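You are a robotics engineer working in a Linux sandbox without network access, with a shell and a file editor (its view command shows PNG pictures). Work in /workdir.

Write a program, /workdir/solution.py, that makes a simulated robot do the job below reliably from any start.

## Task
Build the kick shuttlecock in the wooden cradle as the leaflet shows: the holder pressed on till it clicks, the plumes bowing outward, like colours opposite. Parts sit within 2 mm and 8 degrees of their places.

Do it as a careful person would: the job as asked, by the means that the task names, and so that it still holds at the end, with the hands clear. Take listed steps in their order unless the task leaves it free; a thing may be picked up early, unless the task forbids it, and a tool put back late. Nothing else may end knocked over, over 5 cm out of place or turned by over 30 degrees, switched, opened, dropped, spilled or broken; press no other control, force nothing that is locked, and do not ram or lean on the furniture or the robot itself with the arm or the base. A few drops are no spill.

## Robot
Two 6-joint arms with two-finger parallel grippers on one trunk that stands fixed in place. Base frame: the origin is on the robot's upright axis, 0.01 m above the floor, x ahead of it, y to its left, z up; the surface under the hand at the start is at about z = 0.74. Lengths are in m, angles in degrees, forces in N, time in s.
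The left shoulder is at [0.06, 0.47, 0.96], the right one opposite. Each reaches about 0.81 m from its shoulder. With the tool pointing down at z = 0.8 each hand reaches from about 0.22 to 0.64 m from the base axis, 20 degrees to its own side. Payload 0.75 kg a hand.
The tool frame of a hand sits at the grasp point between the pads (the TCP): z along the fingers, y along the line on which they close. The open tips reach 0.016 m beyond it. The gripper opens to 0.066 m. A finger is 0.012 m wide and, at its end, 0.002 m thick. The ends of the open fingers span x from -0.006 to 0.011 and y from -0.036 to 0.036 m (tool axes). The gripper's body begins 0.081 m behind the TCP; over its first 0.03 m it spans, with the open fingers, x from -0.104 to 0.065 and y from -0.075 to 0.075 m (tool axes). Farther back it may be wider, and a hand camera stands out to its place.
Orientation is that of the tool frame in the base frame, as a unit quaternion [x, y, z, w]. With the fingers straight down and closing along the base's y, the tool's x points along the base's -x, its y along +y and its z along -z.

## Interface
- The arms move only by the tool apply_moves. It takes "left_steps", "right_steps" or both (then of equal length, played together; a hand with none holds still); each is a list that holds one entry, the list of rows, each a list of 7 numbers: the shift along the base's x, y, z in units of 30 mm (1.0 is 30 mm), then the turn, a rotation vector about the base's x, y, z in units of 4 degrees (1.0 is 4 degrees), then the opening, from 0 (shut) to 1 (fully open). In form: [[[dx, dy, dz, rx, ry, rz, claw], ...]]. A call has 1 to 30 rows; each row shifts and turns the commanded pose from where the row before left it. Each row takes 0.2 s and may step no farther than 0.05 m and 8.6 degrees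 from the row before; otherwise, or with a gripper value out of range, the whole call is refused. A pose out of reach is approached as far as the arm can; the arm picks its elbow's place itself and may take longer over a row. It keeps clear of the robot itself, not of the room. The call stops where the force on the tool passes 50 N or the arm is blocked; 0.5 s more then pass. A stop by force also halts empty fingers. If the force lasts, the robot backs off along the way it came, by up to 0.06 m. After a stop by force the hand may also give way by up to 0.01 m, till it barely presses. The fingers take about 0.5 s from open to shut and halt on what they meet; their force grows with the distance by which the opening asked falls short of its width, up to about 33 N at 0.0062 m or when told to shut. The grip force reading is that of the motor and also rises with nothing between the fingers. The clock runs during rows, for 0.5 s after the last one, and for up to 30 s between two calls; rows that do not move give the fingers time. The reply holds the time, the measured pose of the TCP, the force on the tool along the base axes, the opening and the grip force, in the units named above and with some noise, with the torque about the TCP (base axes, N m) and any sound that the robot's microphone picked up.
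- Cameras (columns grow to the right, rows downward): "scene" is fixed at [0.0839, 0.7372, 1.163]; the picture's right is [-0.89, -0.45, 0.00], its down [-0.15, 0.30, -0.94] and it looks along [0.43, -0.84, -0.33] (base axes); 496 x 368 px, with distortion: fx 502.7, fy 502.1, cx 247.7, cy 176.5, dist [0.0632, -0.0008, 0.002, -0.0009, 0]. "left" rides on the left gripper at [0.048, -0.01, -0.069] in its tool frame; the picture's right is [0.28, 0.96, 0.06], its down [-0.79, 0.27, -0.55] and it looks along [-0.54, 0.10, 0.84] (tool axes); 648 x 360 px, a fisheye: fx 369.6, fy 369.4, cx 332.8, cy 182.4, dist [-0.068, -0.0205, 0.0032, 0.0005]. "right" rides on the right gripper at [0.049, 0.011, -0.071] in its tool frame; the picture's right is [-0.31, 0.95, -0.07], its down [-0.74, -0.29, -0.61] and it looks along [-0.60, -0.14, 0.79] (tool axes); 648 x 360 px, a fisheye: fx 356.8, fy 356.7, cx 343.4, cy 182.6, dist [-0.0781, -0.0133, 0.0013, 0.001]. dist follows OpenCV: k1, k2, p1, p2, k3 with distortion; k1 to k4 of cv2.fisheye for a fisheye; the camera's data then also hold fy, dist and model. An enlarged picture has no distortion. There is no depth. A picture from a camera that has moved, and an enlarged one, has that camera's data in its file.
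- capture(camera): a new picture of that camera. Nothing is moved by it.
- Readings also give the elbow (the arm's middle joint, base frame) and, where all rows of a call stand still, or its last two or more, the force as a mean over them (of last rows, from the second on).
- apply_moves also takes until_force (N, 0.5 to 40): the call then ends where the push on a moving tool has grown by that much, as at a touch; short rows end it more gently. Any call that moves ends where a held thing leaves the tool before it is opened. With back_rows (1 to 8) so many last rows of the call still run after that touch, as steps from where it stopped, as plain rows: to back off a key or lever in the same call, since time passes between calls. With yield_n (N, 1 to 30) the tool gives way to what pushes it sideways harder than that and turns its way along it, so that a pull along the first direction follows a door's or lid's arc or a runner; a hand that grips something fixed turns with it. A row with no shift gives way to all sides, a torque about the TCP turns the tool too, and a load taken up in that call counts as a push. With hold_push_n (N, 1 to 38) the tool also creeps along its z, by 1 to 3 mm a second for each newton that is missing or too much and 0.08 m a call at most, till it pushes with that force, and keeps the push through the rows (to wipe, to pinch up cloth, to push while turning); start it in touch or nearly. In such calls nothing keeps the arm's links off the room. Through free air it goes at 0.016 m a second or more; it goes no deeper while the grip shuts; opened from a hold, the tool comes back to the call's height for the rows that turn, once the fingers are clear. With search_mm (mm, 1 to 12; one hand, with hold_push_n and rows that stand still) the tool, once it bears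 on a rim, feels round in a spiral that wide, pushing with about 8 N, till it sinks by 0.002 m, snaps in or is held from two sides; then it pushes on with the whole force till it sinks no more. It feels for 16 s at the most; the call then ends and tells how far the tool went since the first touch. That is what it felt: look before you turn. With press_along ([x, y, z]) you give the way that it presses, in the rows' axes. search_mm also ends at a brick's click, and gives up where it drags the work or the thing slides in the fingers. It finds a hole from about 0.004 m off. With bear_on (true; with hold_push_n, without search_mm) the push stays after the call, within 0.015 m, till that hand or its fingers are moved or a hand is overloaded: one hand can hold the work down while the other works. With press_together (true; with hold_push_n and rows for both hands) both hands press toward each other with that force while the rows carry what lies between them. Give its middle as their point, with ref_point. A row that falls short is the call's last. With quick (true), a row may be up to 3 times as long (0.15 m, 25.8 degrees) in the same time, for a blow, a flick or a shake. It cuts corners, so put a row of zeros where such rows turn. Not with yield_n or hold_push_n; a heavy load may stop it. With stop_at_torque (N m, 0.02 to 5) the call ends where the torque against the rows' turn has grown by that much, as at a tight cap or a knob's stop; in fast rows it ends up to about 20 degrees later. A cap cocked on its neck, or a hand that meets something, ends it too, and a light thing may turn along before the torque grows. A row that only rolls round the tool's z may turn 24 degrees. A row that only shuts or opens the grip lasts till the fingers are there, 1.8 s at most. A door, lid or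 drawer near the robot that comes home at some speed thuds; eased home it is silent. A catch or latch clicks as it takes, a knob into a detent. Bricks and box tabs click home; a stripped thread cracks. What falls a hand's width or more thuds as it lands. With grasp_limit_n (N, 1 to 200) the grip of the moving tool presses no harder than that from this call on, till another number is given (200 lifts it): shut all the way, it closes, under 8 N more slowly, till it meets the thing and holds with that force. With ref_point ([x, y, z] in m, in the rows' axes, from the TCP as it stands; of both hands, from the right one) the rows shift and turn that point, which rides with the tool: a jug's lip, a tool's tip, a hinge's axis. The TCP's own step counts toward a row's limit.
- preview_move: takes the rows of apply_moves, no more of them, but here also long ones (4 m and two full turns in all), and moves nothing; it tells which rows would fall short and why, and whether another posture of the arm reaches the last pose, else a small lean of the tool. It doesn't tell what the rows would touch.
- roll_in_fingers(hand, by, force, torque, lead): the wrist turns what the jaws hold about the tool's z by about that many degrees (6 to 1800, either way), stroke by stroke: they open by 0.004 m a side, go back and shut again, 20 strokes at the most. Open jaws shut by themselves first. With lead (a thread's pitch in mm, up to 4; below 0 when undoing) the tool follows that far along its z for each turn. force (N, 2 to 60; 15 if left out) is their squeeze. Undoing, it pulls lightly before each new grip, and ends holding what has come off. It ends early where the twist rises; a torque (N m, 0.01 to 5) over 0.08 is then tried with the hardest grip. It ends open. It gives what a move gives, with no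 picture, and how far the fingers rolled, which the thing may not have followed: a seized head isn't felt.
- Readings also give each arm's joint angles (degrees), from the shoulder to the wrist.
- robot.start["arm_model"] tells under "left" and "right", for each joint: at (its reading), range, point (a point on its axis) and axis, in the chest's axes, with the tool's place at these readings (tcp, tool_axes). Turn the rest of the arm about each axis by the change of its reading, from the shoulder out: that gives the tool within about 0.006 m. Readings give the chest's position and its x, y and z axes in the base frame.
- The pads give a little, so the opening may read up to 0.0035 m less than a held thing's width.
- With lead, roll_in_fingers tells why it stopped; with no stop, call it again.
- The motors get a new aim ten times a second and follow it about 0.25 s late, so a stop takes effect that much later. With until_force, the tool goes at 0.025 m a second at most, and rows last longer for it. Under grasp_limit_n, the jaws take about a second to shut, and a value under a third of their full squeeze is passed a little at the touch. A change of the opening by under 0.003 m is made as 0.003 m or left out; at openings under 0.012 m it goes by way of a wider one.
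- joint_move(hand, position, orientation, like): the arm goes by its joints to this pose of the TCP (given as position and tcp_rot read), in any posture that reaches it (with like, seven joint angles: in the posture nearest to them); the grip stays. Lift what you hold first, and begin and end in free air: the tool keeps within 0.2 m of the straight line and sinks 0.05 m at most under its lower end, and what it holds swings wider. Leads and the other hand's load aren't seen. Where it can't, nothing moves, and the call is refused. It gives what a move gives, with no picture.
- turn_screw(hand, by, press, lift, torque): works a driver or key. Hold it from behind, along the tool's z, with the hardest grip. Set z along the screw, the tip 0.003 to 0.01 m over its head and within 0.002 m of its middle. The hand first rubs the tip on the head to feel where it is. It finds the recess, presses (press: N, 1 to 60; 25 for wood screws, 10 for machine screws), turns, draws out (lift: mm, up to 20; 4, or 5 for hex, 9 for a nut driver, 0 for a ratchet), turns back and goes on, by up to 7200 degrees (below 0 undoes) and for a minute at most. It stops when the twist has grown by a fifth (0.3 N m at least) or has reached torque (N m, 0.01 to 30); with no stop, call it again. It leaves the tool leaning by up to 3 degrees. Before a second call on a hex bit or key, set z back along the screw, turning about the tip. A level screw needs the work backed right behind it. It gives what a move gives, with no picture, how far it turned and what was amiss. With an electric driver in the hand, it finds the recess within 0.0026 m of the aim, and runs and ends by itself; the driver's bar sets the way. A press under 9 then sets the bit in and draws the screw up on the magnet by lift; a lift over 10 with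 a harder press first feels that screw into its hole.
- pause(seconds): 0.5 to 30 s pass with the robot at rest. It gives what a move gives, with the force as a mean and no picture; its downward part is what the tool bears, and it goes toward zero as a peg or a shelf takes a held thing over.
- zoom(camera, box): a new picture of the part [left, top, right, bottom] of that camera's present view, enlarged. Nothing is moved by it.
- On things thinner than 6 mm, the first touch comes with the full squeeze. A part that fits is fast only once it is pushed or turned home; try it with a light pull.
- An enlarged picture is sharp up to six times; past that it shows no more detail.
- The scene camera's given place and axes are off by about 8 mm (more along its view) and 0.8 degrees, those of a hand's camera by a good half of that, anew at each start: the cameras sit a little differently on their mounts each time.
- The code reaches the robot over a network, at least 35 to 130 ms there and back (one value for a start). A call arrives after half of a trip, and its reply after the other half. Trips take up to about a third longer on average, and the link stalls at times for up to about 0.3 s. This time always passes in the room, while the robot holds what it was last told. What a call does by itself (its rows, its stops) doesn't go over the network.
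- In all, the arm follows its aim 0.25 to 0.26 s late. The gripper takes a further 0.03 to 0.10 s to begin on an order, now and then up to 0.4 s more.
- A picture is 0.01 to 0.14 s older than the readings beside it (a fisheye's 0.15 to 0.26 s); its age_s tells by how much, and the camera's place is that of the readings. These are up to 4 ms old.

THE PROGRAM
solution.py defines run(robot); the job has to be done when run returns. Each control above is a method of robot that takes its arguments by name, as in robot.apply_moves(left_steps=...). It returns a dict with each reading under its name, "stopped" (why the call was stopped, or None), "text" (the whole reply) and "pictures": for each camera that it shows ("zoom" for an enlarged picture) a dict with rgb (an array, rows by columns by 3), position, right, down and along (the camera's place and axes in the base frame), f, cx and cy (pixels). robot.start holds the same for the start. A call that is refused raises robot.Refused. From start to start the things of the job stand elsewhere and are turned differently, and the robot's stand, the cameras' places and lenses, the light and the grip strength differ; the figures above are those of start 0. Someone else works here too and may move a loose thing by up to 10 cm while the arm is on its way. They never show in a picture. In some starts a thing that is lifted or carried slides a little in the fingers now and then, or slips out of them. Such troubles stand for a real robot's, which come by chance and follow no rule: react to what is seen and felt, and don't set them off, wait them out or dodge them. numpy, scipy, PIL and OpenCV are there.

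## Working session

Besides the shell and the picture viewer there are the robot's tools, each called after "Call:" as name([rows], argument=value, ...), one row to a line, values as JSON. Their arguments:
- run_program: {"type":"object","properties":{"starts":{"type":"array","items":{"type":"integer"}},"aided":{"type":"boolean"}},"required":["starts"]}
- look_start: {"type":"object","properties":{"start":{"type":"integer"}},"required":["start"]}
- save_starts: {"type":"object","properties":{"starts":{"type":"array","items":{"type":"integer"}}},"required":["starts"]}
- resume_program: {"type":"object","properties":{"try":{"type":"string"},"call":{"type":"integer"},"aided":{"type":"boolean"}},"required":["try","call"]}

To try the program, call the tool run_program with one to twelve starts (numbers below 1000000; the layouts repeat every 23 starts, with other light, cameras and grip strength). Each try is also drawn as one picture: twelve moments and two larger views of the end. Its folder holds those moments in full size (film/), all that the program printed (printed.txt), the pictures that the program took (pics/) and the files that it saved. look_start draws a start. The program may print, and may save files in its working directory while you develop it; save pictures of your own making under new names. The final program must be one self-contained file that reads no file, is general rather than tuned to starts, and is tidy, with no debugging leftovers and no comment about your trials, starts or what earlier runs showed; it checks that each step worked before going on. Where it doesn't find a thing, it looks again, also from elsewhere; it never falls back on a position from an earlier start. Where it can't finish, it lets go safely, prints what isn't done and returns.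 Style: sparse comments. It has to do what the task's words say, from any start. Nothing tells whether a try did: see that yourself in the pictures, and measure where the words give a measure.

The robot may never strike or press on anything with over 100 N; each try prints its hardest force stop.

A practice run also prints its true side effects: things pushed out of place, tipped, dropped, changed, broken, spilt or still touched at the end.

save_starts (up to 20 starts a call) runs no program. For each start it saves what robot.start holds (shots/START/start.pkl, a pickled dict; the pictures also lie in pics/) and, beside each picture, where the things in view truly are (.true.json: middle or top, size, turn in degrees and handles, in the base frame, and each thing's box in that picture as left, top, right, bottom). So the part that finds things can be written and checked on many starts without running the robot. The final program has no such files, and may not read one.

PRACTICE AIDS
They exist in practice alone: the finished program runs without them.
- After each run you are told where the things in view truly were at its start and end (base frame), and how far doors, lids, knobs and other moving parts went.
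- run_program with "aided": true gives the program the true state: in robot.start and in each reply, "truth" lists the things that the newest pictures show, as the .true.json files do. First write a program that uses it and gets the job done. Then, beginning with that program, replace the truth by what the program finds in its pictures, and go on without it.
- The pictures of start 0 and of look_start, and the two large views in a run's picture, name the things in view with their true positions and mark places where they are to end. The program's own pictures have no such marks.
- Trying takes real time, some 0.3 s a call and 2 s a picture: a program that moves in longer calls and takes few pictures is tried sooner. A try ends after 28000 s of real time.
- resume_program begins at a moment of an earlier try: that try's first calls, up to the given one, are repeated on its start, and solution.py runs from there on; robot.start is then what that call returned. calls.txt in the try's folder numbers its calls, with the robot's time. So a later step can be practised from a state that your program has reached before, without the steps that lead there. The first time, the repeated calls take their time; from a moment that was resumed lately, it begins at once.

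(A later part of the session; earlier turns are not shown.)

Call:
run_program(starts=[2,6,7,8,0,1,5,10])

```text
start 2: the program did not end by itself; ended at 109 s after 50 calls; force stops 0; side effects: none; picture: runs/037_start2/film.png
truly, at the start (base frame, m): rubber foot middle [0.503, 0.018, 0.762], turned -94.0 degrees; steel washer middle [0.465, 0.093, 0.768], turned 125.0 degrees; red disc middle [0.398, 0.092, 0.768], turned 106.0 degrees; yellow disc middle [0.533, 0.095, 0.768], turned 99.0 degrees; pink plume middle [0.586, -0.189, 0.755], turned 61.0 degrees; green plume middle [0.265, -0.129, 0.755], turned 133.0 degrees; pink plume middle [0.34, 0.03, 0.755], turned -150.0 degrees; green plume middle [0.49, -0.072, 0.755], turned 81.0 degrees; feather holder middle [0.3, 0.106, 0.762], turned 52.0 degrees; feather block middle [0.398, -0.156, 0.76], turned -98.0 degrees; peg board middle [0.471, 0.093, 0.761], turned -89.0 degrees; tension disc middle [0.567, 0.215, 0.769], turned 95.0 degrees; tension disc middle [0.562, 0.276, 0.769], turned 95.0 degrees; tension buffer middle [0.634, 0.221, 0.764], turned 95.0 degrees; brass pillar middle [0.629, 0.282, 0.773], turned 95.0 degrees; parts board middle [0.636, 0.252, 0.762], turned -85.0 degrees
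truly, at the end (base frame, m): rubber foot middle [0.503, 0.018, 0.762], turned -94.0 degrees; steel washer middle [0.465, 0.093, 0.768], turned 125.0 degrees; red disc middle [0.398, 0.092, 0.768], turned 106.0 degrees; yellow disc middle [0.533, 0.095, 0.768], turned 99.0 degrees; pink plume middle [0.586, -0.189, 0.755], turned 61.0 degrees; green plume middle [0.265, -0.129, 0.755], turned 133.0 degrees; pink plume middle [0.34, 0.03, 0.755], turned -150.0 degrees; green plume middle [0.49, -0.072, 0.755], turned 81.0 degrees; feather holder middle [0.3, 0.106, 0.762], turned 52.0 degrees; feather block middle [0.398, -0.156, 0.76], turned -98.0 degrees; peg board middle [0.471, 0.093, 0.761], turned -89.0 degrees; tension disc middle [0.562, 0.276, 0.769], turned 95.0 degrees; tension disc middle [0.567, 0.215, 0.769], turned 95.0 degrees

start 6: the program ran to its end; ended at 1150 s after 576 calls; force stops 0; side effects: none; picture: runs/037_start6/film.png
truly, at the start (base frame, m): rubber foot middle [0.318, 0.059, 0.754], turned 139.0 degrees; steel washer middle [0.458, 0.16, 0.76], turned 122.0 degrees; red disc middle [0.531, 0.183, 0.761], turned -56.0 degrees; yellow disc middle [0.386, 0.137, 0.761], turned 124.0 degrees; pink plume middle [0.605, 0.046, 0.745], turned -23.0 degrees; green plume middle [0.689, 0.091, 0.745], turned -175.0 degrees; pink plume middle [0.494, -0.161, 0.745], turned -118.0 degrees; green plume middle [0.458, -0.034, 0.745], turned 120.0 degrees; feather holder middle [0.318, -0.038, 0.754], turned 9.0 degrees; feather block middle [0.527, -0.087, 0.752], turned -79.0 degrees; peg board middle [0.464, 0.162, 0.753], turned -73.0 degrees; tension disc middle [0.504, 0.272, 0.761], turned 112.0 degrees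; tension disc middle [0.479, 0.335, 0.761], turned 112.0 degrees; brass pillar middle [0.548, 0.362, 0.763], turned 112.0 degrees; tension buffer middle [0.572, 0.3, 0.755], turned 112.0 degrees; parts board middle [0.565, 0.333, 0.753], turned -68.0 degrees
truly, at the end (base frame, m): rubber foot middle [0.499, 0.038, 0.767], turned -146.0 degrees; steel washer middle [0.499, 0.038, 0.764], turned 179.0 degrees; red disc middle [0.499, 0.038, 0.767], turned -121.0 degrees; yellow disc middle [0.499, 0.038, 0.77], turned -120.0 degrees; pink plume middle [0.504, 0.006, 0.849], turned -80.0 degrees; green plume middle [0.531, 0.048, 0.849], turned 10.0 degrees; pink plume middle [0.49, 0.07, 0.849], turned 99.0 degrees; green plume middle [0.466, 0.036, 0.849], turned -170.0 degrees; feather holder middle [0.499, 0.038, 0.785], turned 10.0 degrees; tension disc middle [0.479, 0.335, 0.761], turned 112.0 degrees; brass pillar middle [0.548, 0.362, 0.763], turned 112.0 degrees; tension disc middle [0.504, 0.272, 0.761], turned 112.0 degrees; brass thumb nut middle [0.622, 0.389, 0.757], turned 112.0 degrees; parts board middle [0.565, 0.333, 0.753], turned -68.0 degrees; thread guide middle [0.646, 0.329, 0.78], turned 112.0 degrees; tension buffer middle [0.572, 0.3, 0.755], turned 112.0 degrees
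The shuttlecock is built.

start 7: the program ran to its end; ended at 1338 s after 653 calls; force stops 0; side effects: none; picture: runs/037_start7/film.png
truly, at the start (base frame, m): rubber foot middle [0.348, 0.098, 0.757], turned -158.0 degrees; steel washer middle [0.513, 0.04, 0.763], turned -115.0 degrees; red disc middle [0.583, 0.037, 0.763], turned -59.0 degrees; yellow disc middle [0.442, 0.041, 0.763], turned 89.0 degrees; pink plume middle [0.593, -0.084, 0.749], turned 144.0 degrees; green plume middle [0.416, -0.162, 0.749], turned 54.0 degrees; pink plume middle [0.382, -0.03, 0.749], turned -103.0 degrees; green plume middle [0.609, -0.129, 0.746], turned 31.0 degrees; feather holder middle [0.282, -0.084, 0.757], turned -143.0 degrees; tension disc middle [0.526, 0.155, 0.763], turned 100.0 degrees; feather block middle [0.497, -0.231, 0.755], turned -101.0 degrees; tension disc middle [0.515, 0.214, 0.763], turned 100.0 degrees; peg board middle [0.518, 0.039, 0.756], turned -91.0 degrees; brass pillar middle [0.58, 0.226, 0.768], turned 100.0 degrees; tension buffer middle [0.591, 0.166, 0.758], turned 100.0 degrees; parts board middle [0.59, 0.197, 0.756], turned -80.0 degrees
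truly, at the end (base frame, m): rubber foot middle [0.475, -0.085, 0.769], turned 156.0 degrees; steel washer middle [0.475, -0.084, 0.767], turned 165.0 degrees; red disc middle [0.475, -0.085, 0.769], turned -62.0 degrees; yellow disc middle [0.474, -0.085, 0.772], turned 130.0 degrees; pink plume middle [0.472, -0.115, 0.845], turned -94.0 degrees; green plume middle [0.505, -0.091, 0.845], turned -4.0 degrees; pink plume middle [0.477, -0.054, 0.845], turned 86.0 degrees; green plume middle [0.445, -0.079, 0.845], turned 176.0 degrees; feather holder middle [0.475, -0.085, 0.786], turned -94.0 degrees; folded red t-shirt middle [0.553, -0.49, 0.775], turned -92.0 degrees; folded red t-shirt middle [0.556, -0.486, 0.754], turned -95.0 degrees; feather block middle [0.497, -0.231, 0.755], turned -101.0 degrees
Trouble: the pink plume is not where it was expected
The shuttlecock is built.

start 8: the program ran to its end; ended at 1180 s after 564 calls; force stops 0; side effects: none; picture: runs/037_start8/film.png
truly, at the start (base frame, m): rubber foot middle [0.406, 0.32, 0.759], turned 67.0 degrees; steel washer middle [0.428, 0.228, 0.765], turned -50.0 degrees; red disc middle [0.494, 0.254, 0.766], turned 96.0 degrees; yellow disc middle [0.36, 0.202, 0.766], turned 117.0 degrees; pink plume middle [0.484, -0.082, 0.739], turned 75.0 degrees; green plume middle [0.322, -0.049, 0.747], turned 172.0 degrees; pink plume middle [0.631, 0.135, 0.751], turned 129.0 degrees; green plume middle [0.59, 0.089, 0.751], turned -77.0 degrees; feather holder middle [0.319, 0.085, 0.759], turned -37.0 degrees; feather block middle [0.508, 0.007, 0.776], turned -91.0 degrees; peg board middle [0.432, 0.23, 0.758], turned -69.0 degrees; tension disc middle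 [0.61, 0.373, 0.765], turned 126.0 degrees; folded red t-shirt middle [0.593, -0.279, 0.777], turned -90.0 degrees; tension disc middle [0.646, 0.323, 0.765], turned 126.0 degrees; folded red t-shirt middle [0.596, -0.275, 0.756], turned -93.0 degrees; brass pillar middle [0.664, 0.412, 0.769], turned 126.0 degrees
truly, at the end (base frame, m): rubber foot middle [0.5, 0.123, 0.771], turned -35.0 degrees; steel washer middle [0.5, 0.123, 0.769], turned -151.0 degrees; red disc middle [0.5, 0.123, 0.771], turned 144.0 degrees; yellow disc middle [0.5, 0.123, 0.774], turned 90.0 degrees; pink plume middle [0.5, 0.091, 0.849], turned -91.0 degrees; green plume middle [0.531, 0.126, 0.849], turned -1.0 degrees; pink plume middle [0.504, 0.154, 0.849], turned 89.0 degrees; green plume middle [0.469, 0.119, 0.849], turned 179.0 degrees; feather holder middle [0.5, 0.123, 0.789], turned -91.0 degrees; tension disc middle [0.61, 0.373, 0.765], turned 126.0 degrees; folded red t-shirt middle [0.591, -0.281, 0.777], turned -87.0 degrees; peg board middle [0.432, 0.231, 0.758], turned -69.0 degrees; brass pillar middle [0.664, 0.412, 0.769], turned 126.0 degrees
The shuttlecock is built.

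start 0: the program ran to its end; ended at 1683 s after 824 calls; force stops 0; side effects: none; picture: runs/037_start0/film.png
truly, at the start (base frame, m): rubber foot middle [0.358, -0.084, 0.753], turned -109.0 degrees; steel washer middle [0.487, 0.064, 0.758], turned -73.0 degrees; red disc middle [0.418, 0.065, 0.759], turned 81.0 degrees; yellow disc middle [0.556, 0.064, 0.759], turned -72.0 degrees; pink plume middle [0.586, -0.059, 0.743], turned 7.0 degrees; green plume middle [0.415, 0.192, 0.743], turned 28.0 degrees; pink plume middle [0.646, -0.075, 0.743], turned -14.0 degrees; green plume middle [0.669, -0.19, 0.743], turned 123.0 degrees; feather holder middle [0.274, -0.198, 0.753], turned 111.0 degrees; peg board middle [0.493, 0.065, 0.752], turned -90.0 degrees; feather block middle [0.504, -0.173, 0.751], turned -110.0 degrees; tension disc middle [0.533, 0.152, 0.76], turned 95.0 degrees; tension disc middle [0.527, 0.215, 0.76], turned 95.0 degrees; tension buffer middle [0.602, 0.159, 0.754], turned 95.0 degrees; brass pillar middle [0.596, 0.222, 0.762], turned 95.0 degrees; parts board middle [0.604, 0.191, 0.753], turned -85.0 degrees
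truly, at the end (base frame, m): rubber foot middle [0.467, -0.065, 0.764], turned -140.0 degrees; steel washer middle [0.467, -0.065, 0.762], turned -42.0 degrees; red disc middle [0.468, -0.065, 0.764], turned 4.0 degrees; yellow disc middle [0.468, -0.065, 0.767], turned -104.0 degrees; pink plume middle [0.47, -0.035, 0.839], turned 90.0 degrees; green plume middle [0.497, -0.061, 0.839], turned 0.0 degrees; pink plume middle [0.467, -0.095, 0.839], turned -90.0 degrees; green plume middle [0.437, -0.061, 0.839], turned -180.0 degrees; feather holder middle [0.467, -0.065, 0.781], turned 0.0 degrees; folded red t-shirt middle [0.579, -0.462, 0.771], turned -87.0 degrees; folded red t-shirt middle [0.582, -0.458, 0.75], turned -90.0 degrees
Trouble: the yellow disc is not in its place
Trouble: the green plume is not where it was expected
The shuttlecock is built.

start 1: the program ran to its end; ended at 1533 s after 750 calls; force stops 0; side effects: none; picture: runs/037_start1/film.png
truly, at the start (base frame, m): rubber foot middle [0.278, -0.188, 0.763], turned -87.0 degrees; steel washer middle [0.432, -0.006, 0.768], turned -91.0 degrees; red disc middle [0.363, 0.007, 0.769], turned -102.0 degrees; yellow disc middle [0.501, -0.018, 0.769], turned 68.0 degrees; pink plume middle [0.46, 0.074, 0.754], turned 66.0 degrees; green plume middle [0.496, -0.153, 0.763], turned 50.0 degrees; pink plume middle [0.339, -0.101, 0.754], turned -174.0 degrees; green plume middle [0.576, -0.126, 0.753], turned 94.0 degrees; feather holder middle [0.272, -0.021, 0.763], turned 48.0 degrees; feather block middle [0.43, -0.223, 0.761], turned -111.0 degrees; peg board middle [0.438, -0.007, 0.762], turned -100.0 degrees; tension disc middle [0.516, 0.15,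 0.77], turned 55.0 degrees; tension buffer middle [0.574, 0.108, 0.764], turned 55.0 degrees; tension disc middle [0.554, 0.203, 0.77], turned 55.0 degrees; thread guide middle [0.636, 0.064, 0.789], turned 55.0 degrees; parts board middle [0.597, 0.132, 0.763], turned -125.0 degrees
truly, at the end (base frame, m): rubber foot middle [0.442, -0.095, 0.774], turned -161.0 degrees; steel washer middle [0.442, -0.095, 0.772], turned -102.0 degrees; red disc middle [0.442, -0.094, 0.775], turned -172.0 degrees; yellow disc middle [0.442, -0.095, 0.777], turned 22.0 degrees; pink plume middle [0.439, -0.126, 0.851], turned -102.0 degrees; green plume middle [0.472, -0.099, 0.851], turned -12.0 degrees; pink plume middle [0.448, -0.065, 0.851], turned 79.0 degrees; green plume middle [0.413, -0.085, 0.851], turned 169.0 degrees; feather holder middle [0.442, -0.095, 0.792], turned -11.0 degrees; folded red t-shirt middle [0.465, -0.507, 0.781], turned -100.0 degrees; folded red t-shirt middle [0.469, -0.504, 0.76], turned -102.0 degrees; feather block middle [0.43, -0.223, 0.761], turned -111.0 degrees; spool seat middle [0.607, 0.596, 0.755], turned 105.0 degrees
Trouble: the red disc is not in its place
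The shuttlecock is built.

start 5: the program ran to its end; ended at 1351 s after 672 calls; force stops 0; side effects: none; picture: runs/037_start5/film.png
truly, at the start (base frame, m): rubber foot middle [0.573, 0.013, 0.762], turned -77.0 degrees; steel washer middle [0.447, 0.185, 0.768], turned -91.0 degrees; red disc middle [0.52, 0.169, 0.768], turned 78.0 degrees; yellow disc middle [0.374, 0.2, 0.768], turned 101.0 degrees; pink plume middle [0.312, 0.006, 0.751], turned -65.0 degrees; green plume middle [0.671, 0.115, 0.751], turned -158.0 degrees; pink plume middle [0.405, 0.019, 0.76], turned -120.0 degrees; green plume middle [0.536, -0.146, 0.753], turned -92.0 degrees; feather holder middle [0.287, -0.105, 0.761], turned -130.0 degrees; feather block middle [0.473, -0.062, 0.759], turned -95.0 degrees; peg board middle [0.453, 0.183, 0.76], turned -102.0 degrees; tension disc middle [0.525, 0.304, 0.767], turned 66.0 degrees; folded red t-shirt middle [0.541, -0.353, 0.779], turned -93.0 degrees; folded red t-shirt middle [0.545, -0.35, 0.758], turned -96.0 degrees; tension buffer middle [0.588, 0.276, 0.762], turned 66.0 degrees; tension disc middle [0.551, 0.361, 0.767], turned 66.0 degrees
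truly, at the end (base frame, m): rubber foot middle [0.472, 0.053, 0.774], turned -47.0 degrees; steel washer middle [0.472, 0.053, 0.772], turned -154.0 degrees; red disc middle [0.472, 0.053, 0.774], turned 75.0 degrees; yellow disc middle [0.472, 0.053, 0.777], turned 172.0 degrees; pink plume middle [0.472, 0.086, 0.856], turned 85.0 degrees; green plume middle [0.44, 0.053, 0.856], turned 175.0 degrees; pink plume middle [0.473, 0.02, 0.855], turned -95.0 degrees; green plume middle [0.505, 0.046, 0.855], turned -5.0 degrees; feather holder middle [0.472, 0.053, 0.792], turned -95.0 degrees; folded red t-shirt middle [0.541, -0.353, 0.779], turned -93.0 degrees; tension disc middle [0.551, 0.361, 0.767], turned 66.0 degrees; folded red t-shirt middle [0.545, -0.35, 0.758], turned -96.0 degrees; tension disc middle [0.525, 0.304, 0.767], turned 66.0 degrees; brass pillar middle [0.613, 0.333, 0.772], turned 66.0 degrees; tension buffer middle [0.588, 0.276, 0.762], turned 66.0 degrees
The shuttlecock is built.

start 10: the program did not end by itself; ended at 110 s after 50 calls; force stops 0; side effects: none; picture: runs/037_start10/film.png
truly, at the start (base frame, m): rubber foot middle [0.322, 0.13, 0.766], turned -163.0 degrees; steel washer middle [0.515, 0.136, 0.772], turned -93.0 degrees; red disc middle [0.443, 0.122, 0.772], turned 104.0 degrees; yellow disc middle [0.587, 0.149, 0.772], turned 108.0 degrees; pink plume middle [0.31, 0.006, 0.757], turned -163.0 degrees; green plume middle [0.576, -0.026, 0.757], turned 96.0 degrees; pink plume middle [0.512, -0.175, 0.756], turned -105.0 degrees; green plume middle [0.535, 0.001, 0.758], turned 77.0 degrees; feather holder middle [0.404, -0.044, 0.766], turned -122.0 degrees; feather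 block middle [0.546, -0.109, 0.764], turned -81.0 degrees; tension disc middle [0.501, 0.229, 0.773], turned 99.0 degrees; peg board middle [0.521, 0.136, 0.765], turned -79.0 degrees; tension disc middle [0.49, 0.295, 0.773], turned 99.0 degrees; tension buffer middle [0.573, 0.241, 0.767], turned 99.0 degrees; brass pillar middle [0.562, 0.307, 0.776], turned 99.0 degrees; parts board middle [0.572, 0.275, 0.766], turned -81.0 degrees
truly, at the end (base frame, m): rubber foot middle [0.322, 0.13, 0.766], turned -163.0 degrees; steel washer middle [0.515, 0.136, 0.772], turned -93.0 degrees; red disc middle [0.443, 0.122, 0.772], turned 104.0 degrees; yellow disc middle [0.587, 0.149, 0.772], turned 108.0 degrees; pink plume middle [0.31, 0.006, 0.757], turned -163.0 degrees; green plume middle [0.576, -0.026, 0.757], turned 96.0 degrees; pink plume middle [0.512, -0.175, 0.756], turned -105.0 degrees; green plume middle [0.535, 0.001, 0.758], turned 77.0 degrees; feather holder middle [0.404, -0.044, 0.766], turned -122.0 degrees; feather block middle [0.546, -0.109, 0.764], turned -81.0 degrees; peg board middle [0.521, 0.136, 0.765], turned -79.0 degrees; tension disc middle [0.49, 0.295, 0.773], turned 99.0 degrees; brass pillar middle [0.562, 0.307, 0.776], turned 99.0 degrees; tension disc middle [0.501, 0.229, 0.773], turned 99.0 degrees; parts board middle [0.572, 0.275, 0.766], turned -81.0 degrees
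```

```bash
cd /workdir; ls; ls runs/037_start2; tail -5 runs/037_start2/log.txt; tail -5 runs/037_start2/printed.txt; tail -3 runs/037_start2/times.txt; echo; tail -5 runs/037_start10/log.txt;  tail -5 runs/037_start10/printed.txt; free -m; wc -l src/*
```

```text
__pycache__
build.sh
cu.py
ed.py
exp
lib.py
mock.py
mont.py
offs.py
old
pics
plot.py
resume.txt
row.py
runs
shapefit.py
shots
solution.py
src
start0
sv
t12.py
t14.py
t15.py
t16.py
t17.py
t18.py
t19.py
t20.py
t21.py
t22.py
t23.py
t24.py
t25.py
t26.py
t27.py
t28.py
t29.py
t30.py
t31.py
t32.py
t33.py
t34.py
t35.py
t36.py
t37.py
t38.py
t39.py
t40.py
t41.py
t42.py
t43.py
t6.py
tr.py
v
calls.txt
film
film.png
log.txt
moves.pkl
pics
printed.txt
solution.py
times.txt
[127] rubber foot [0.81]
[138] feather holder [0.8]
[148] red disc [0.78 0.12]
[155] yellow disc [0.87 0.25]
[172] pink plume [0.82 0.8 ]
48 zoom 82.0 1.3 None 1.4
49 apply_moves 83.3 1.7 109.1 1.4
50 zoom 85.0 1.1 None 1.4

[141] rubber foot [0.82]
[156] feather holder [0.83]
[165] red disc [0.85]
[172] yellow disc [0.88 0.21]
[429] pink plume [0.85 0.81]
               total        used        free      shared  buff/cache   available
Mem:            3984         300        3770          13          75        3684
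Swap:              0           0           0
   171 src/a_geom.py
   371 src/b_arm.py
   117 src/c_shape.py
   190 src/d_fit.py
   118 src/dev.py
   250 src/e_find.py
    67 src/f_room.py
   180 src/g_plan.py
   565 src/h_job.py
  2029 total
```

```bash
cd /workdir; cat build.sh; cat dev.py
```

```text
#!/bin/bash
# ./build.sh [exp.py]  dev build;  ./build.sh final
if [ "$1" = final ]; then cat src/[a-z]_*.py | grep -v '# dev$' | sed -E 's/^  (.*)  # dedent$/\1/' > solution.py; else cat src/[a-z]_*.py src/dev.py $@ > solution.py; fi
python -m py_compile solution.pycat: dev.py: No such file or directory
```

```bash
cd /workdir; cat src/a_geom.py src/c_shape.py
```

```text
from collections import Counter
from functools import cached_property, lru_cache

import cv2
import numpy as np
from scipy import ndimage, sparse
from scipy.sparse.csgraph import dijkstra
from scipy.sparse.linalg import spsolve
from scipy.spatial import ConvexHull, cKDTree
from scipy.spatial.distance import cdist
from scipy.spatial.transform import Rotation

SIDES = ('left', 'right')
UP = np.array([0.0, 0.0, 1.0])
DEG = np.pi / 180
MM = 0.001


class Trouble(Exception):
    """A step that did not work."""


# ---------------------------------------------------------------- geometry

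def norm(v):
    return np.linalg.norm(v, axis=-1)


def unit(v):
    v = np.asarray(v, float)
    return v / np.maximum(norm(v), 1e-12)[..., None]


def dot(a, b):
    return np.sum(a * b, axis=-1)


def rot(v):
    v = np.array(v, float)
    return Rotation.from_rotvec(v.reshape(-1, 3)).as_matrix().reshape(v.shape + (3,))


def rotvec(R):
    return Rotation.from_matrix(np.array(R).reshape(-1, 3, 3)).as_rotvec().reshape(R.shape[:-1])


def pose(R=np.eye(3), p=(0, 0, 0)):
    R, p = np.asarray(R, float), np.asarray(p, float)
    T = np.zeros(np.broadcast_shapes(R.shape[:-2], p.shape[:-1]) + (4, 4))
    T[..., :3, :3], T[..., :3, 3], T[..., 3, 3] = R, p, 1
    return T


def turn(axis, angle):
    return pose(rot(np.multiply.outer(angle, np.eye(3)['xyz'.index(axis)])))


def inv(T):
    return np.linalg.inv(T)


def apply(T, points):
    points = np.asarray(points, float)
    moved = points @ np.swapaxes(T[..., :3, :3], -1, -2)
    return moved + (T[..., :3, 3] if points.ndim == 1 else T[..., None, :3, 3])


def shifted(T, by):
    return pose(T[..., :3, :3], T[..., :3, 3] + by)


def nudged(T, step):
    """T shifted by step[:3] and turned about its own origin by step[3:]."""
    return pose(rot(step[..., 3:]) @ T[..., :3, :3], T[..., :3, 3] + step[..., :3])


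def between(A, B):
    """The step for which nudged(A, step) is B."""
    R = B[..., :3, :3] @ np.swapaxes(A[..., :3, :3], -1, -2)
    return np.concatenate([B[..., :3, 3] - A[..., :3, 3], rotvec(R)], axis=-1)


def grid(*axes):
    return [a.ravel() for a in np.meshgrid(*axes, indexing='ij')]


def thinned(points, cell):
    """The highest of the points in each cell."""
    points = points[np.argsort(-points[:, 2])]
    return points[np.unique(np.floor(points / cell) @ [1e8, 1e4, 1], return_index=True)[1]]


def angle_about(axis, a, b):
    return np.arctan2(dot(np.cross(a, b), axis), dot(a, b) - dot(a, axis) * dot(b, axis))


def wrap(angle, period=2 * np.pi):
    return (angle + period / 2) % period - period / 2


class Chain:
    """Kinematics of one arm: a waist, two pitch joints and a spherical wrist."""
    USED = [0, 1, 3, 4, 5, 6]

    def __init__(self, start, side, zero_error=np.zeros(6), base_error=np.zeros(6)):
        model = start['arm_model'][side]
        chest = pose(np.transpose(start['chest axes']), start['chest position'])
        base = pose(p=model['point'][0])
        chest = chest @ nudged(base, base_error) @ inv(base)
        self.q0 = np.radians(model['at'])[self.USED] - zero_error
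        self.range = np.radians(model['range'])[self.USED]
        self.points = apply(chest, np.array(model['point'])[self.USED])
        self.axes = unit(np.array(model['axis'])[self.USED] @ chest[:3, :3].T)
        tool = chest @ pose(np.transpose(model['tool_axes']), model['tcp'])
        self.tool = pose(rot(rotvec(tool[:3, :3])), tool[:3, 3])
        self.shoulder = self.points[1]

    def frames(self, q):
        R = rot((q - self.q0)[..., None] * self.axes)
        steps = pose(R, self.points - (R @ self.points[:, :, None])[..., 0])
        out = [steps[..., 0, :, :]]
        for i in range(1, 6):
            out.append(out[-1] @ steps[..., i, :, :])
        return out

    def fk(self, q):
        return self.frames(q)[-1] @ self.tool

    def links(self, q):
        """Shoulder, elbow and wrist."""
        frames = self.frames(q)
        return np.stack([apply(frames[i], self.points[i]) for i in (1, 2, 4)], axis=-2)

    def jacobian(self, q):
        frames = self.frames(q)
        tcp = apply(frames[-1], self.tool[:3, 3])
        axes = np.array([F[:3, :3] @ a for F, a in zip(frames, self.axes)])
        points = np.array([apply(F, p) for F, p in zip(frames, self.points)])
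        return np.vstack([np.cross(axes, tcp - points).T, axes.T])

    def ik(self, T, flip=1):
        """Closed form, elbow up; flip is the sign of the wrist's bend. NaN when out of reach."""
        a, P = self.axes, self.points
        move = T @ inv(self.tool)
        reach = apply(move, P[4]) - P[1]
        upper, fore, span = norm(P[2] - P[1]), norm(P[4] - P[2]), norm(reach)
        d = np.zeros(reach.shape[:-1] + (6,))
        bend = (span ** 2 - upper ** 2 - fore ** 2) / (2 * upper * fore)
        d[..., 0] = angle_about(a[0], P[4] - P[1], reach)
        d[..., 2] = np.arccos(np.clip(bend, -1, 1)) - angle_about(a[2], P[2] - P[1], P[4] - P[2])

        def joint(i):
            return rot(d[..., i, None] * a[i])

        def back(R, v):
            return np.einsum('...ji,...j->...i', R, v)

        d[..., 1] = angle_about(a[1], P[2] - P[1] + joint(2) @ (P[4] - P[2]), back(joint(0), reach))
        rest = np.swapaxes(joint(0) @ joint(1) @ joint(2), -1, -2) @ move[..., :3, :3]
        forward = a[3] * np.sign(a[3] @ (P[4] - P[2]))
        along = rest @ self.tool[:3, 2]
        d[..., 4] = flip * np.arccos(np.clip(along @ forward, -1, 1)) - angle_about(a[4], forward, self.tool[:3, 2])
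        d[..., 3] = angle_about(a[3], joint(4) @ self.tool[:3, 2], along)
        d[..., 5] = angle_about(a[5], self.tool[:3, 0], back(joint(3) @ joint(4), rest @ self.tool[:3, 0]))
        return np.where((np.abs(bend) < 1)[..., None], wrap(self.q0 + d), np.nan)

    def refine(self, T, q):
        for _ in range(4):
            J = self.jacobian(q)
            q = q + np.linalg.solve(J.T @ J + 1e-5 * np.eye(6), J.T @ between(self.fk(q), T))
        return q


# ---------------------------------------------------------------- shapes (sizes in mm)

class Shape:
    """Convex pieces, each (colour, corners), and the rims of holes, each (colour, corners, face's z)."""

    def __init__(self, pieces, holes=(), spacing=1.0, round=False):
        edges, planes, self.round = [], [], round
        for number, (colour, corners) in enumerate(pieces):
            hull = ConvexHull(corners)
            planes.append(hull.equations[np.unique(hull.equations.round(4), axis=0, return_index=True)[1]])
            for face, k in zip(*np.nonzero(hull.neighbors > np.arange(hull.nsimplex)[:, None])):
                n, m = hull.equations[[face, hull.neighbors[face, k]], :3]
                if n @ m < 0.9999:
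                    edges.append((*hull.points[np.delete(hull.simplices[face], k)], n, m, n + m, colour, number))
        for colour, rim, z in holes:
            for a, b in zip(rim, np.roll(rim, 1, axis=0)):
                edges.append((a, b, z * UP, z * UP, rim.mean(0) - (a + b) / 2, colour, -1))
        a, b, n, m, out, colour, owner = map(np.array, zip(*edges))
        count = np.ceil(norm(b - a) / spacing).astype(int)
        i = np.repeat(np.arange(len(a)), count)
        share = np.concatenate([(np.arange(c) + 0.5) / c for c in count])
        self.points = (a[i] + share[:, None] * (b - a)[i]) * MM
        self.steps = ((b - a) / count[:, None])[i] * MM
        self.normals, self.out, self.colour, self.owner = np.array([n[i], m[i]]), unit(out[i]), colour[i], owner[i]
        self.planes = np.concatenate(planes) * [1, 1, 1, MM]
        self.paint = np.array([colour for colour, _ in pieces])
        self.first = np.cumsum([0] + [len(p) for p in planes[:-1]])
        self.middle = (self.points.min(0) + self.points.max(0)) / 2
        self.radius = norm(self.points - self.middle).max()
        self.pieces, self.spacing = [corners * MM for _, corners in pieces], spacing * MM

    @cached_property
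    def skin(self):
        """Points all over the surface."""
        cell = self.spacing + MM
        inner = np.transpose(grid(*map(np.arange, self.points.max(0), self.points.min(0), [-cell] * 3)))
        inner = inner[np.abs(self.gaps(inner).min(1) + cell / 2) < 0.51 * cell]
        return np.r_[thinned(self.points, cell), inner]

    def heights(self, points):
        return points @ self.planes[:, :3].T + self.planes[:, 3]

    def gaps(self, points):
        """For each point and piece, about how far outside it lies."""
        return np.maximum.reduceat(self.heights(points), self.first, axis=-1)

    def crossed(self, points, eye, grow):
        """For each point and piece, whether the line to the eye runs through the piece."""
        start = self.heights(points) - grow
        rise = self.heights(eye) - grow - start
        at = -start / np.where(np.abs(rise) < 1e-12, 1e-12, rise)
        enter = np.maximum.reduceat(np.where(rise <= -1e-12, at, 0), self.first, axis=-1)
        leave = np.minimum.reduceat(np.where(rise <= -1e-12, 1, at), self.first, axis=-1)
        return np.maximum(enter, 0) < np.minimum(leave, 1)


def circle(r, z, x=0, y=0, sides=40):
    angle = (np.arange(sides) + 0.5) * 2 * np.pi / sides
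    return np.c_[x + r * np.cos(angle), y + r * np.sin(angle), np.full(sides, z)]


def square(width, z, x=0, y=0):
    return circle(width / np.sqrt(2), z, x, y, 4)


def lathe(*profile):
    return np.concatenate([circle(r, z) for r, z in profile])


def box(xs, ys, zs):
    return np.transpose(grid(xs, ys, zs)).astype(float)


def spine(z):
    """How far the plume bows out along its x at this height."""
    return np.interp(z, [20, 30, 40, 50, 58, 70, 85, 100, 114.6, 126.2], [0, 0.25, 1.2, 2.7, 4.4, 8.5, 14.6, 22.4, 31.8, 43])


def plume_shape(colour):
    shaft = [circle(1.78 - 0.0135 * z, z, spine(z), 0, 12) for z in (20, 30, 40, 50, 58, 70, 85)]
    vane = [[(spine(z) + x, y, z) for x, y in ((-0.3, 0), (0.3, 0), (0, -half), (0, half))]
            for z, half in ((57.5, 1.8), (70, 7.6), (85, 13), (100, 13), (114.6, 12.5), (126.2, 6.8))]
    return Shape([('white', np.r_[square(2.4, 0), square(4.2, 2), square(4.2, 20)])]
                 + [('white', np.r_[a, b]) for a, b in zip(shaft, shaft[1:])]
                 + [(colour, np.r_[a, b]) for a, b in zip(vane, vane[1:])])


def disc_shape(colour, radius, height):
    return Shape([(colour, lathe((radius, 0), (radius, height)))],
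                 [(colour, circle(4, height), 1), (colour, circle(4, 0), -1)], round=True)


@lru_cache(64)
def hand_shape(gap, stroke=0):
    """A hand in its tool frame; with a stroke, all the room that its fingers take as they shut by so much."""
    levels = [(15.2, (-1.5, 8.6), (-0.15, 1.35)), (-27.5, (-17.6, 17), (4.35, 21.5)),
              (-42, (-24, 29), (5.8, 25)), (-52, (-27, 27), (6.8, 26)), (-79, (-19, 19), (7, 26))]
    levels = [box(xs, np.array([gap - stroke, gap]) / MM / 2 + ys, [z]) for z, xs, ys in levels]
    fingers = [np.r_[a, b] * [1, side, 1] for side in (1, -1) for a, b in zip(levels, levels[1:])]
    body = [box((-25, 25), (-76, 76), (-101, -77)), box((-42, 32), (-32, 32), (-200, -101)),
            box((20, 65), (-26, 26), (-93, -74)),
            np.r_[box([-42], (-22, 22), (-134, -86)), box([-104], (-22, 22), (-136, -96)), box([-118], (-22, 22), [-123])]]
    return Shape([('black', corners) for corners in fingers + body], spacing=6)


FINGER_PIECES = 8
PINCH = np.array([3.5, 0, 12]) * MM
PIN_TOP = 25.5
SOCKETS = turn('z', np.arange(4) * np.pi / 2) @ pose(p=(5.85, 0, 25.9))
FOOT = Shape([('black', lathe((19, 0), (19, 8), (18, 9))), ('black', lathe((3.5, 9), (3.5, 24.5), (2.5, PIN_TOP)))], round=True)
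HOLDER = Shape([('blue', lathe((11.94, 0), (11.94, 25.9)))],
               [('blue', apply(T, square(4.9, 0)), 1) for T in SOCKETS] + [('blue', circle(3.8, 0), -1)])
CRADLE = Shape([('wood', np.r_[square(89.3, 0), square(89.3, 11), square(87.3, 12)]), ('steel', lathe((25.8, 12), (25.8, 15)))]
               + [('steel', np.r_[circle(6, 12, x, y, 16), circle(4.5, 15.4, x, y, 16)]) for x, y, _ in square(71.4, 0)],
               [('steel', circle(19.55, 15), 1)])
```

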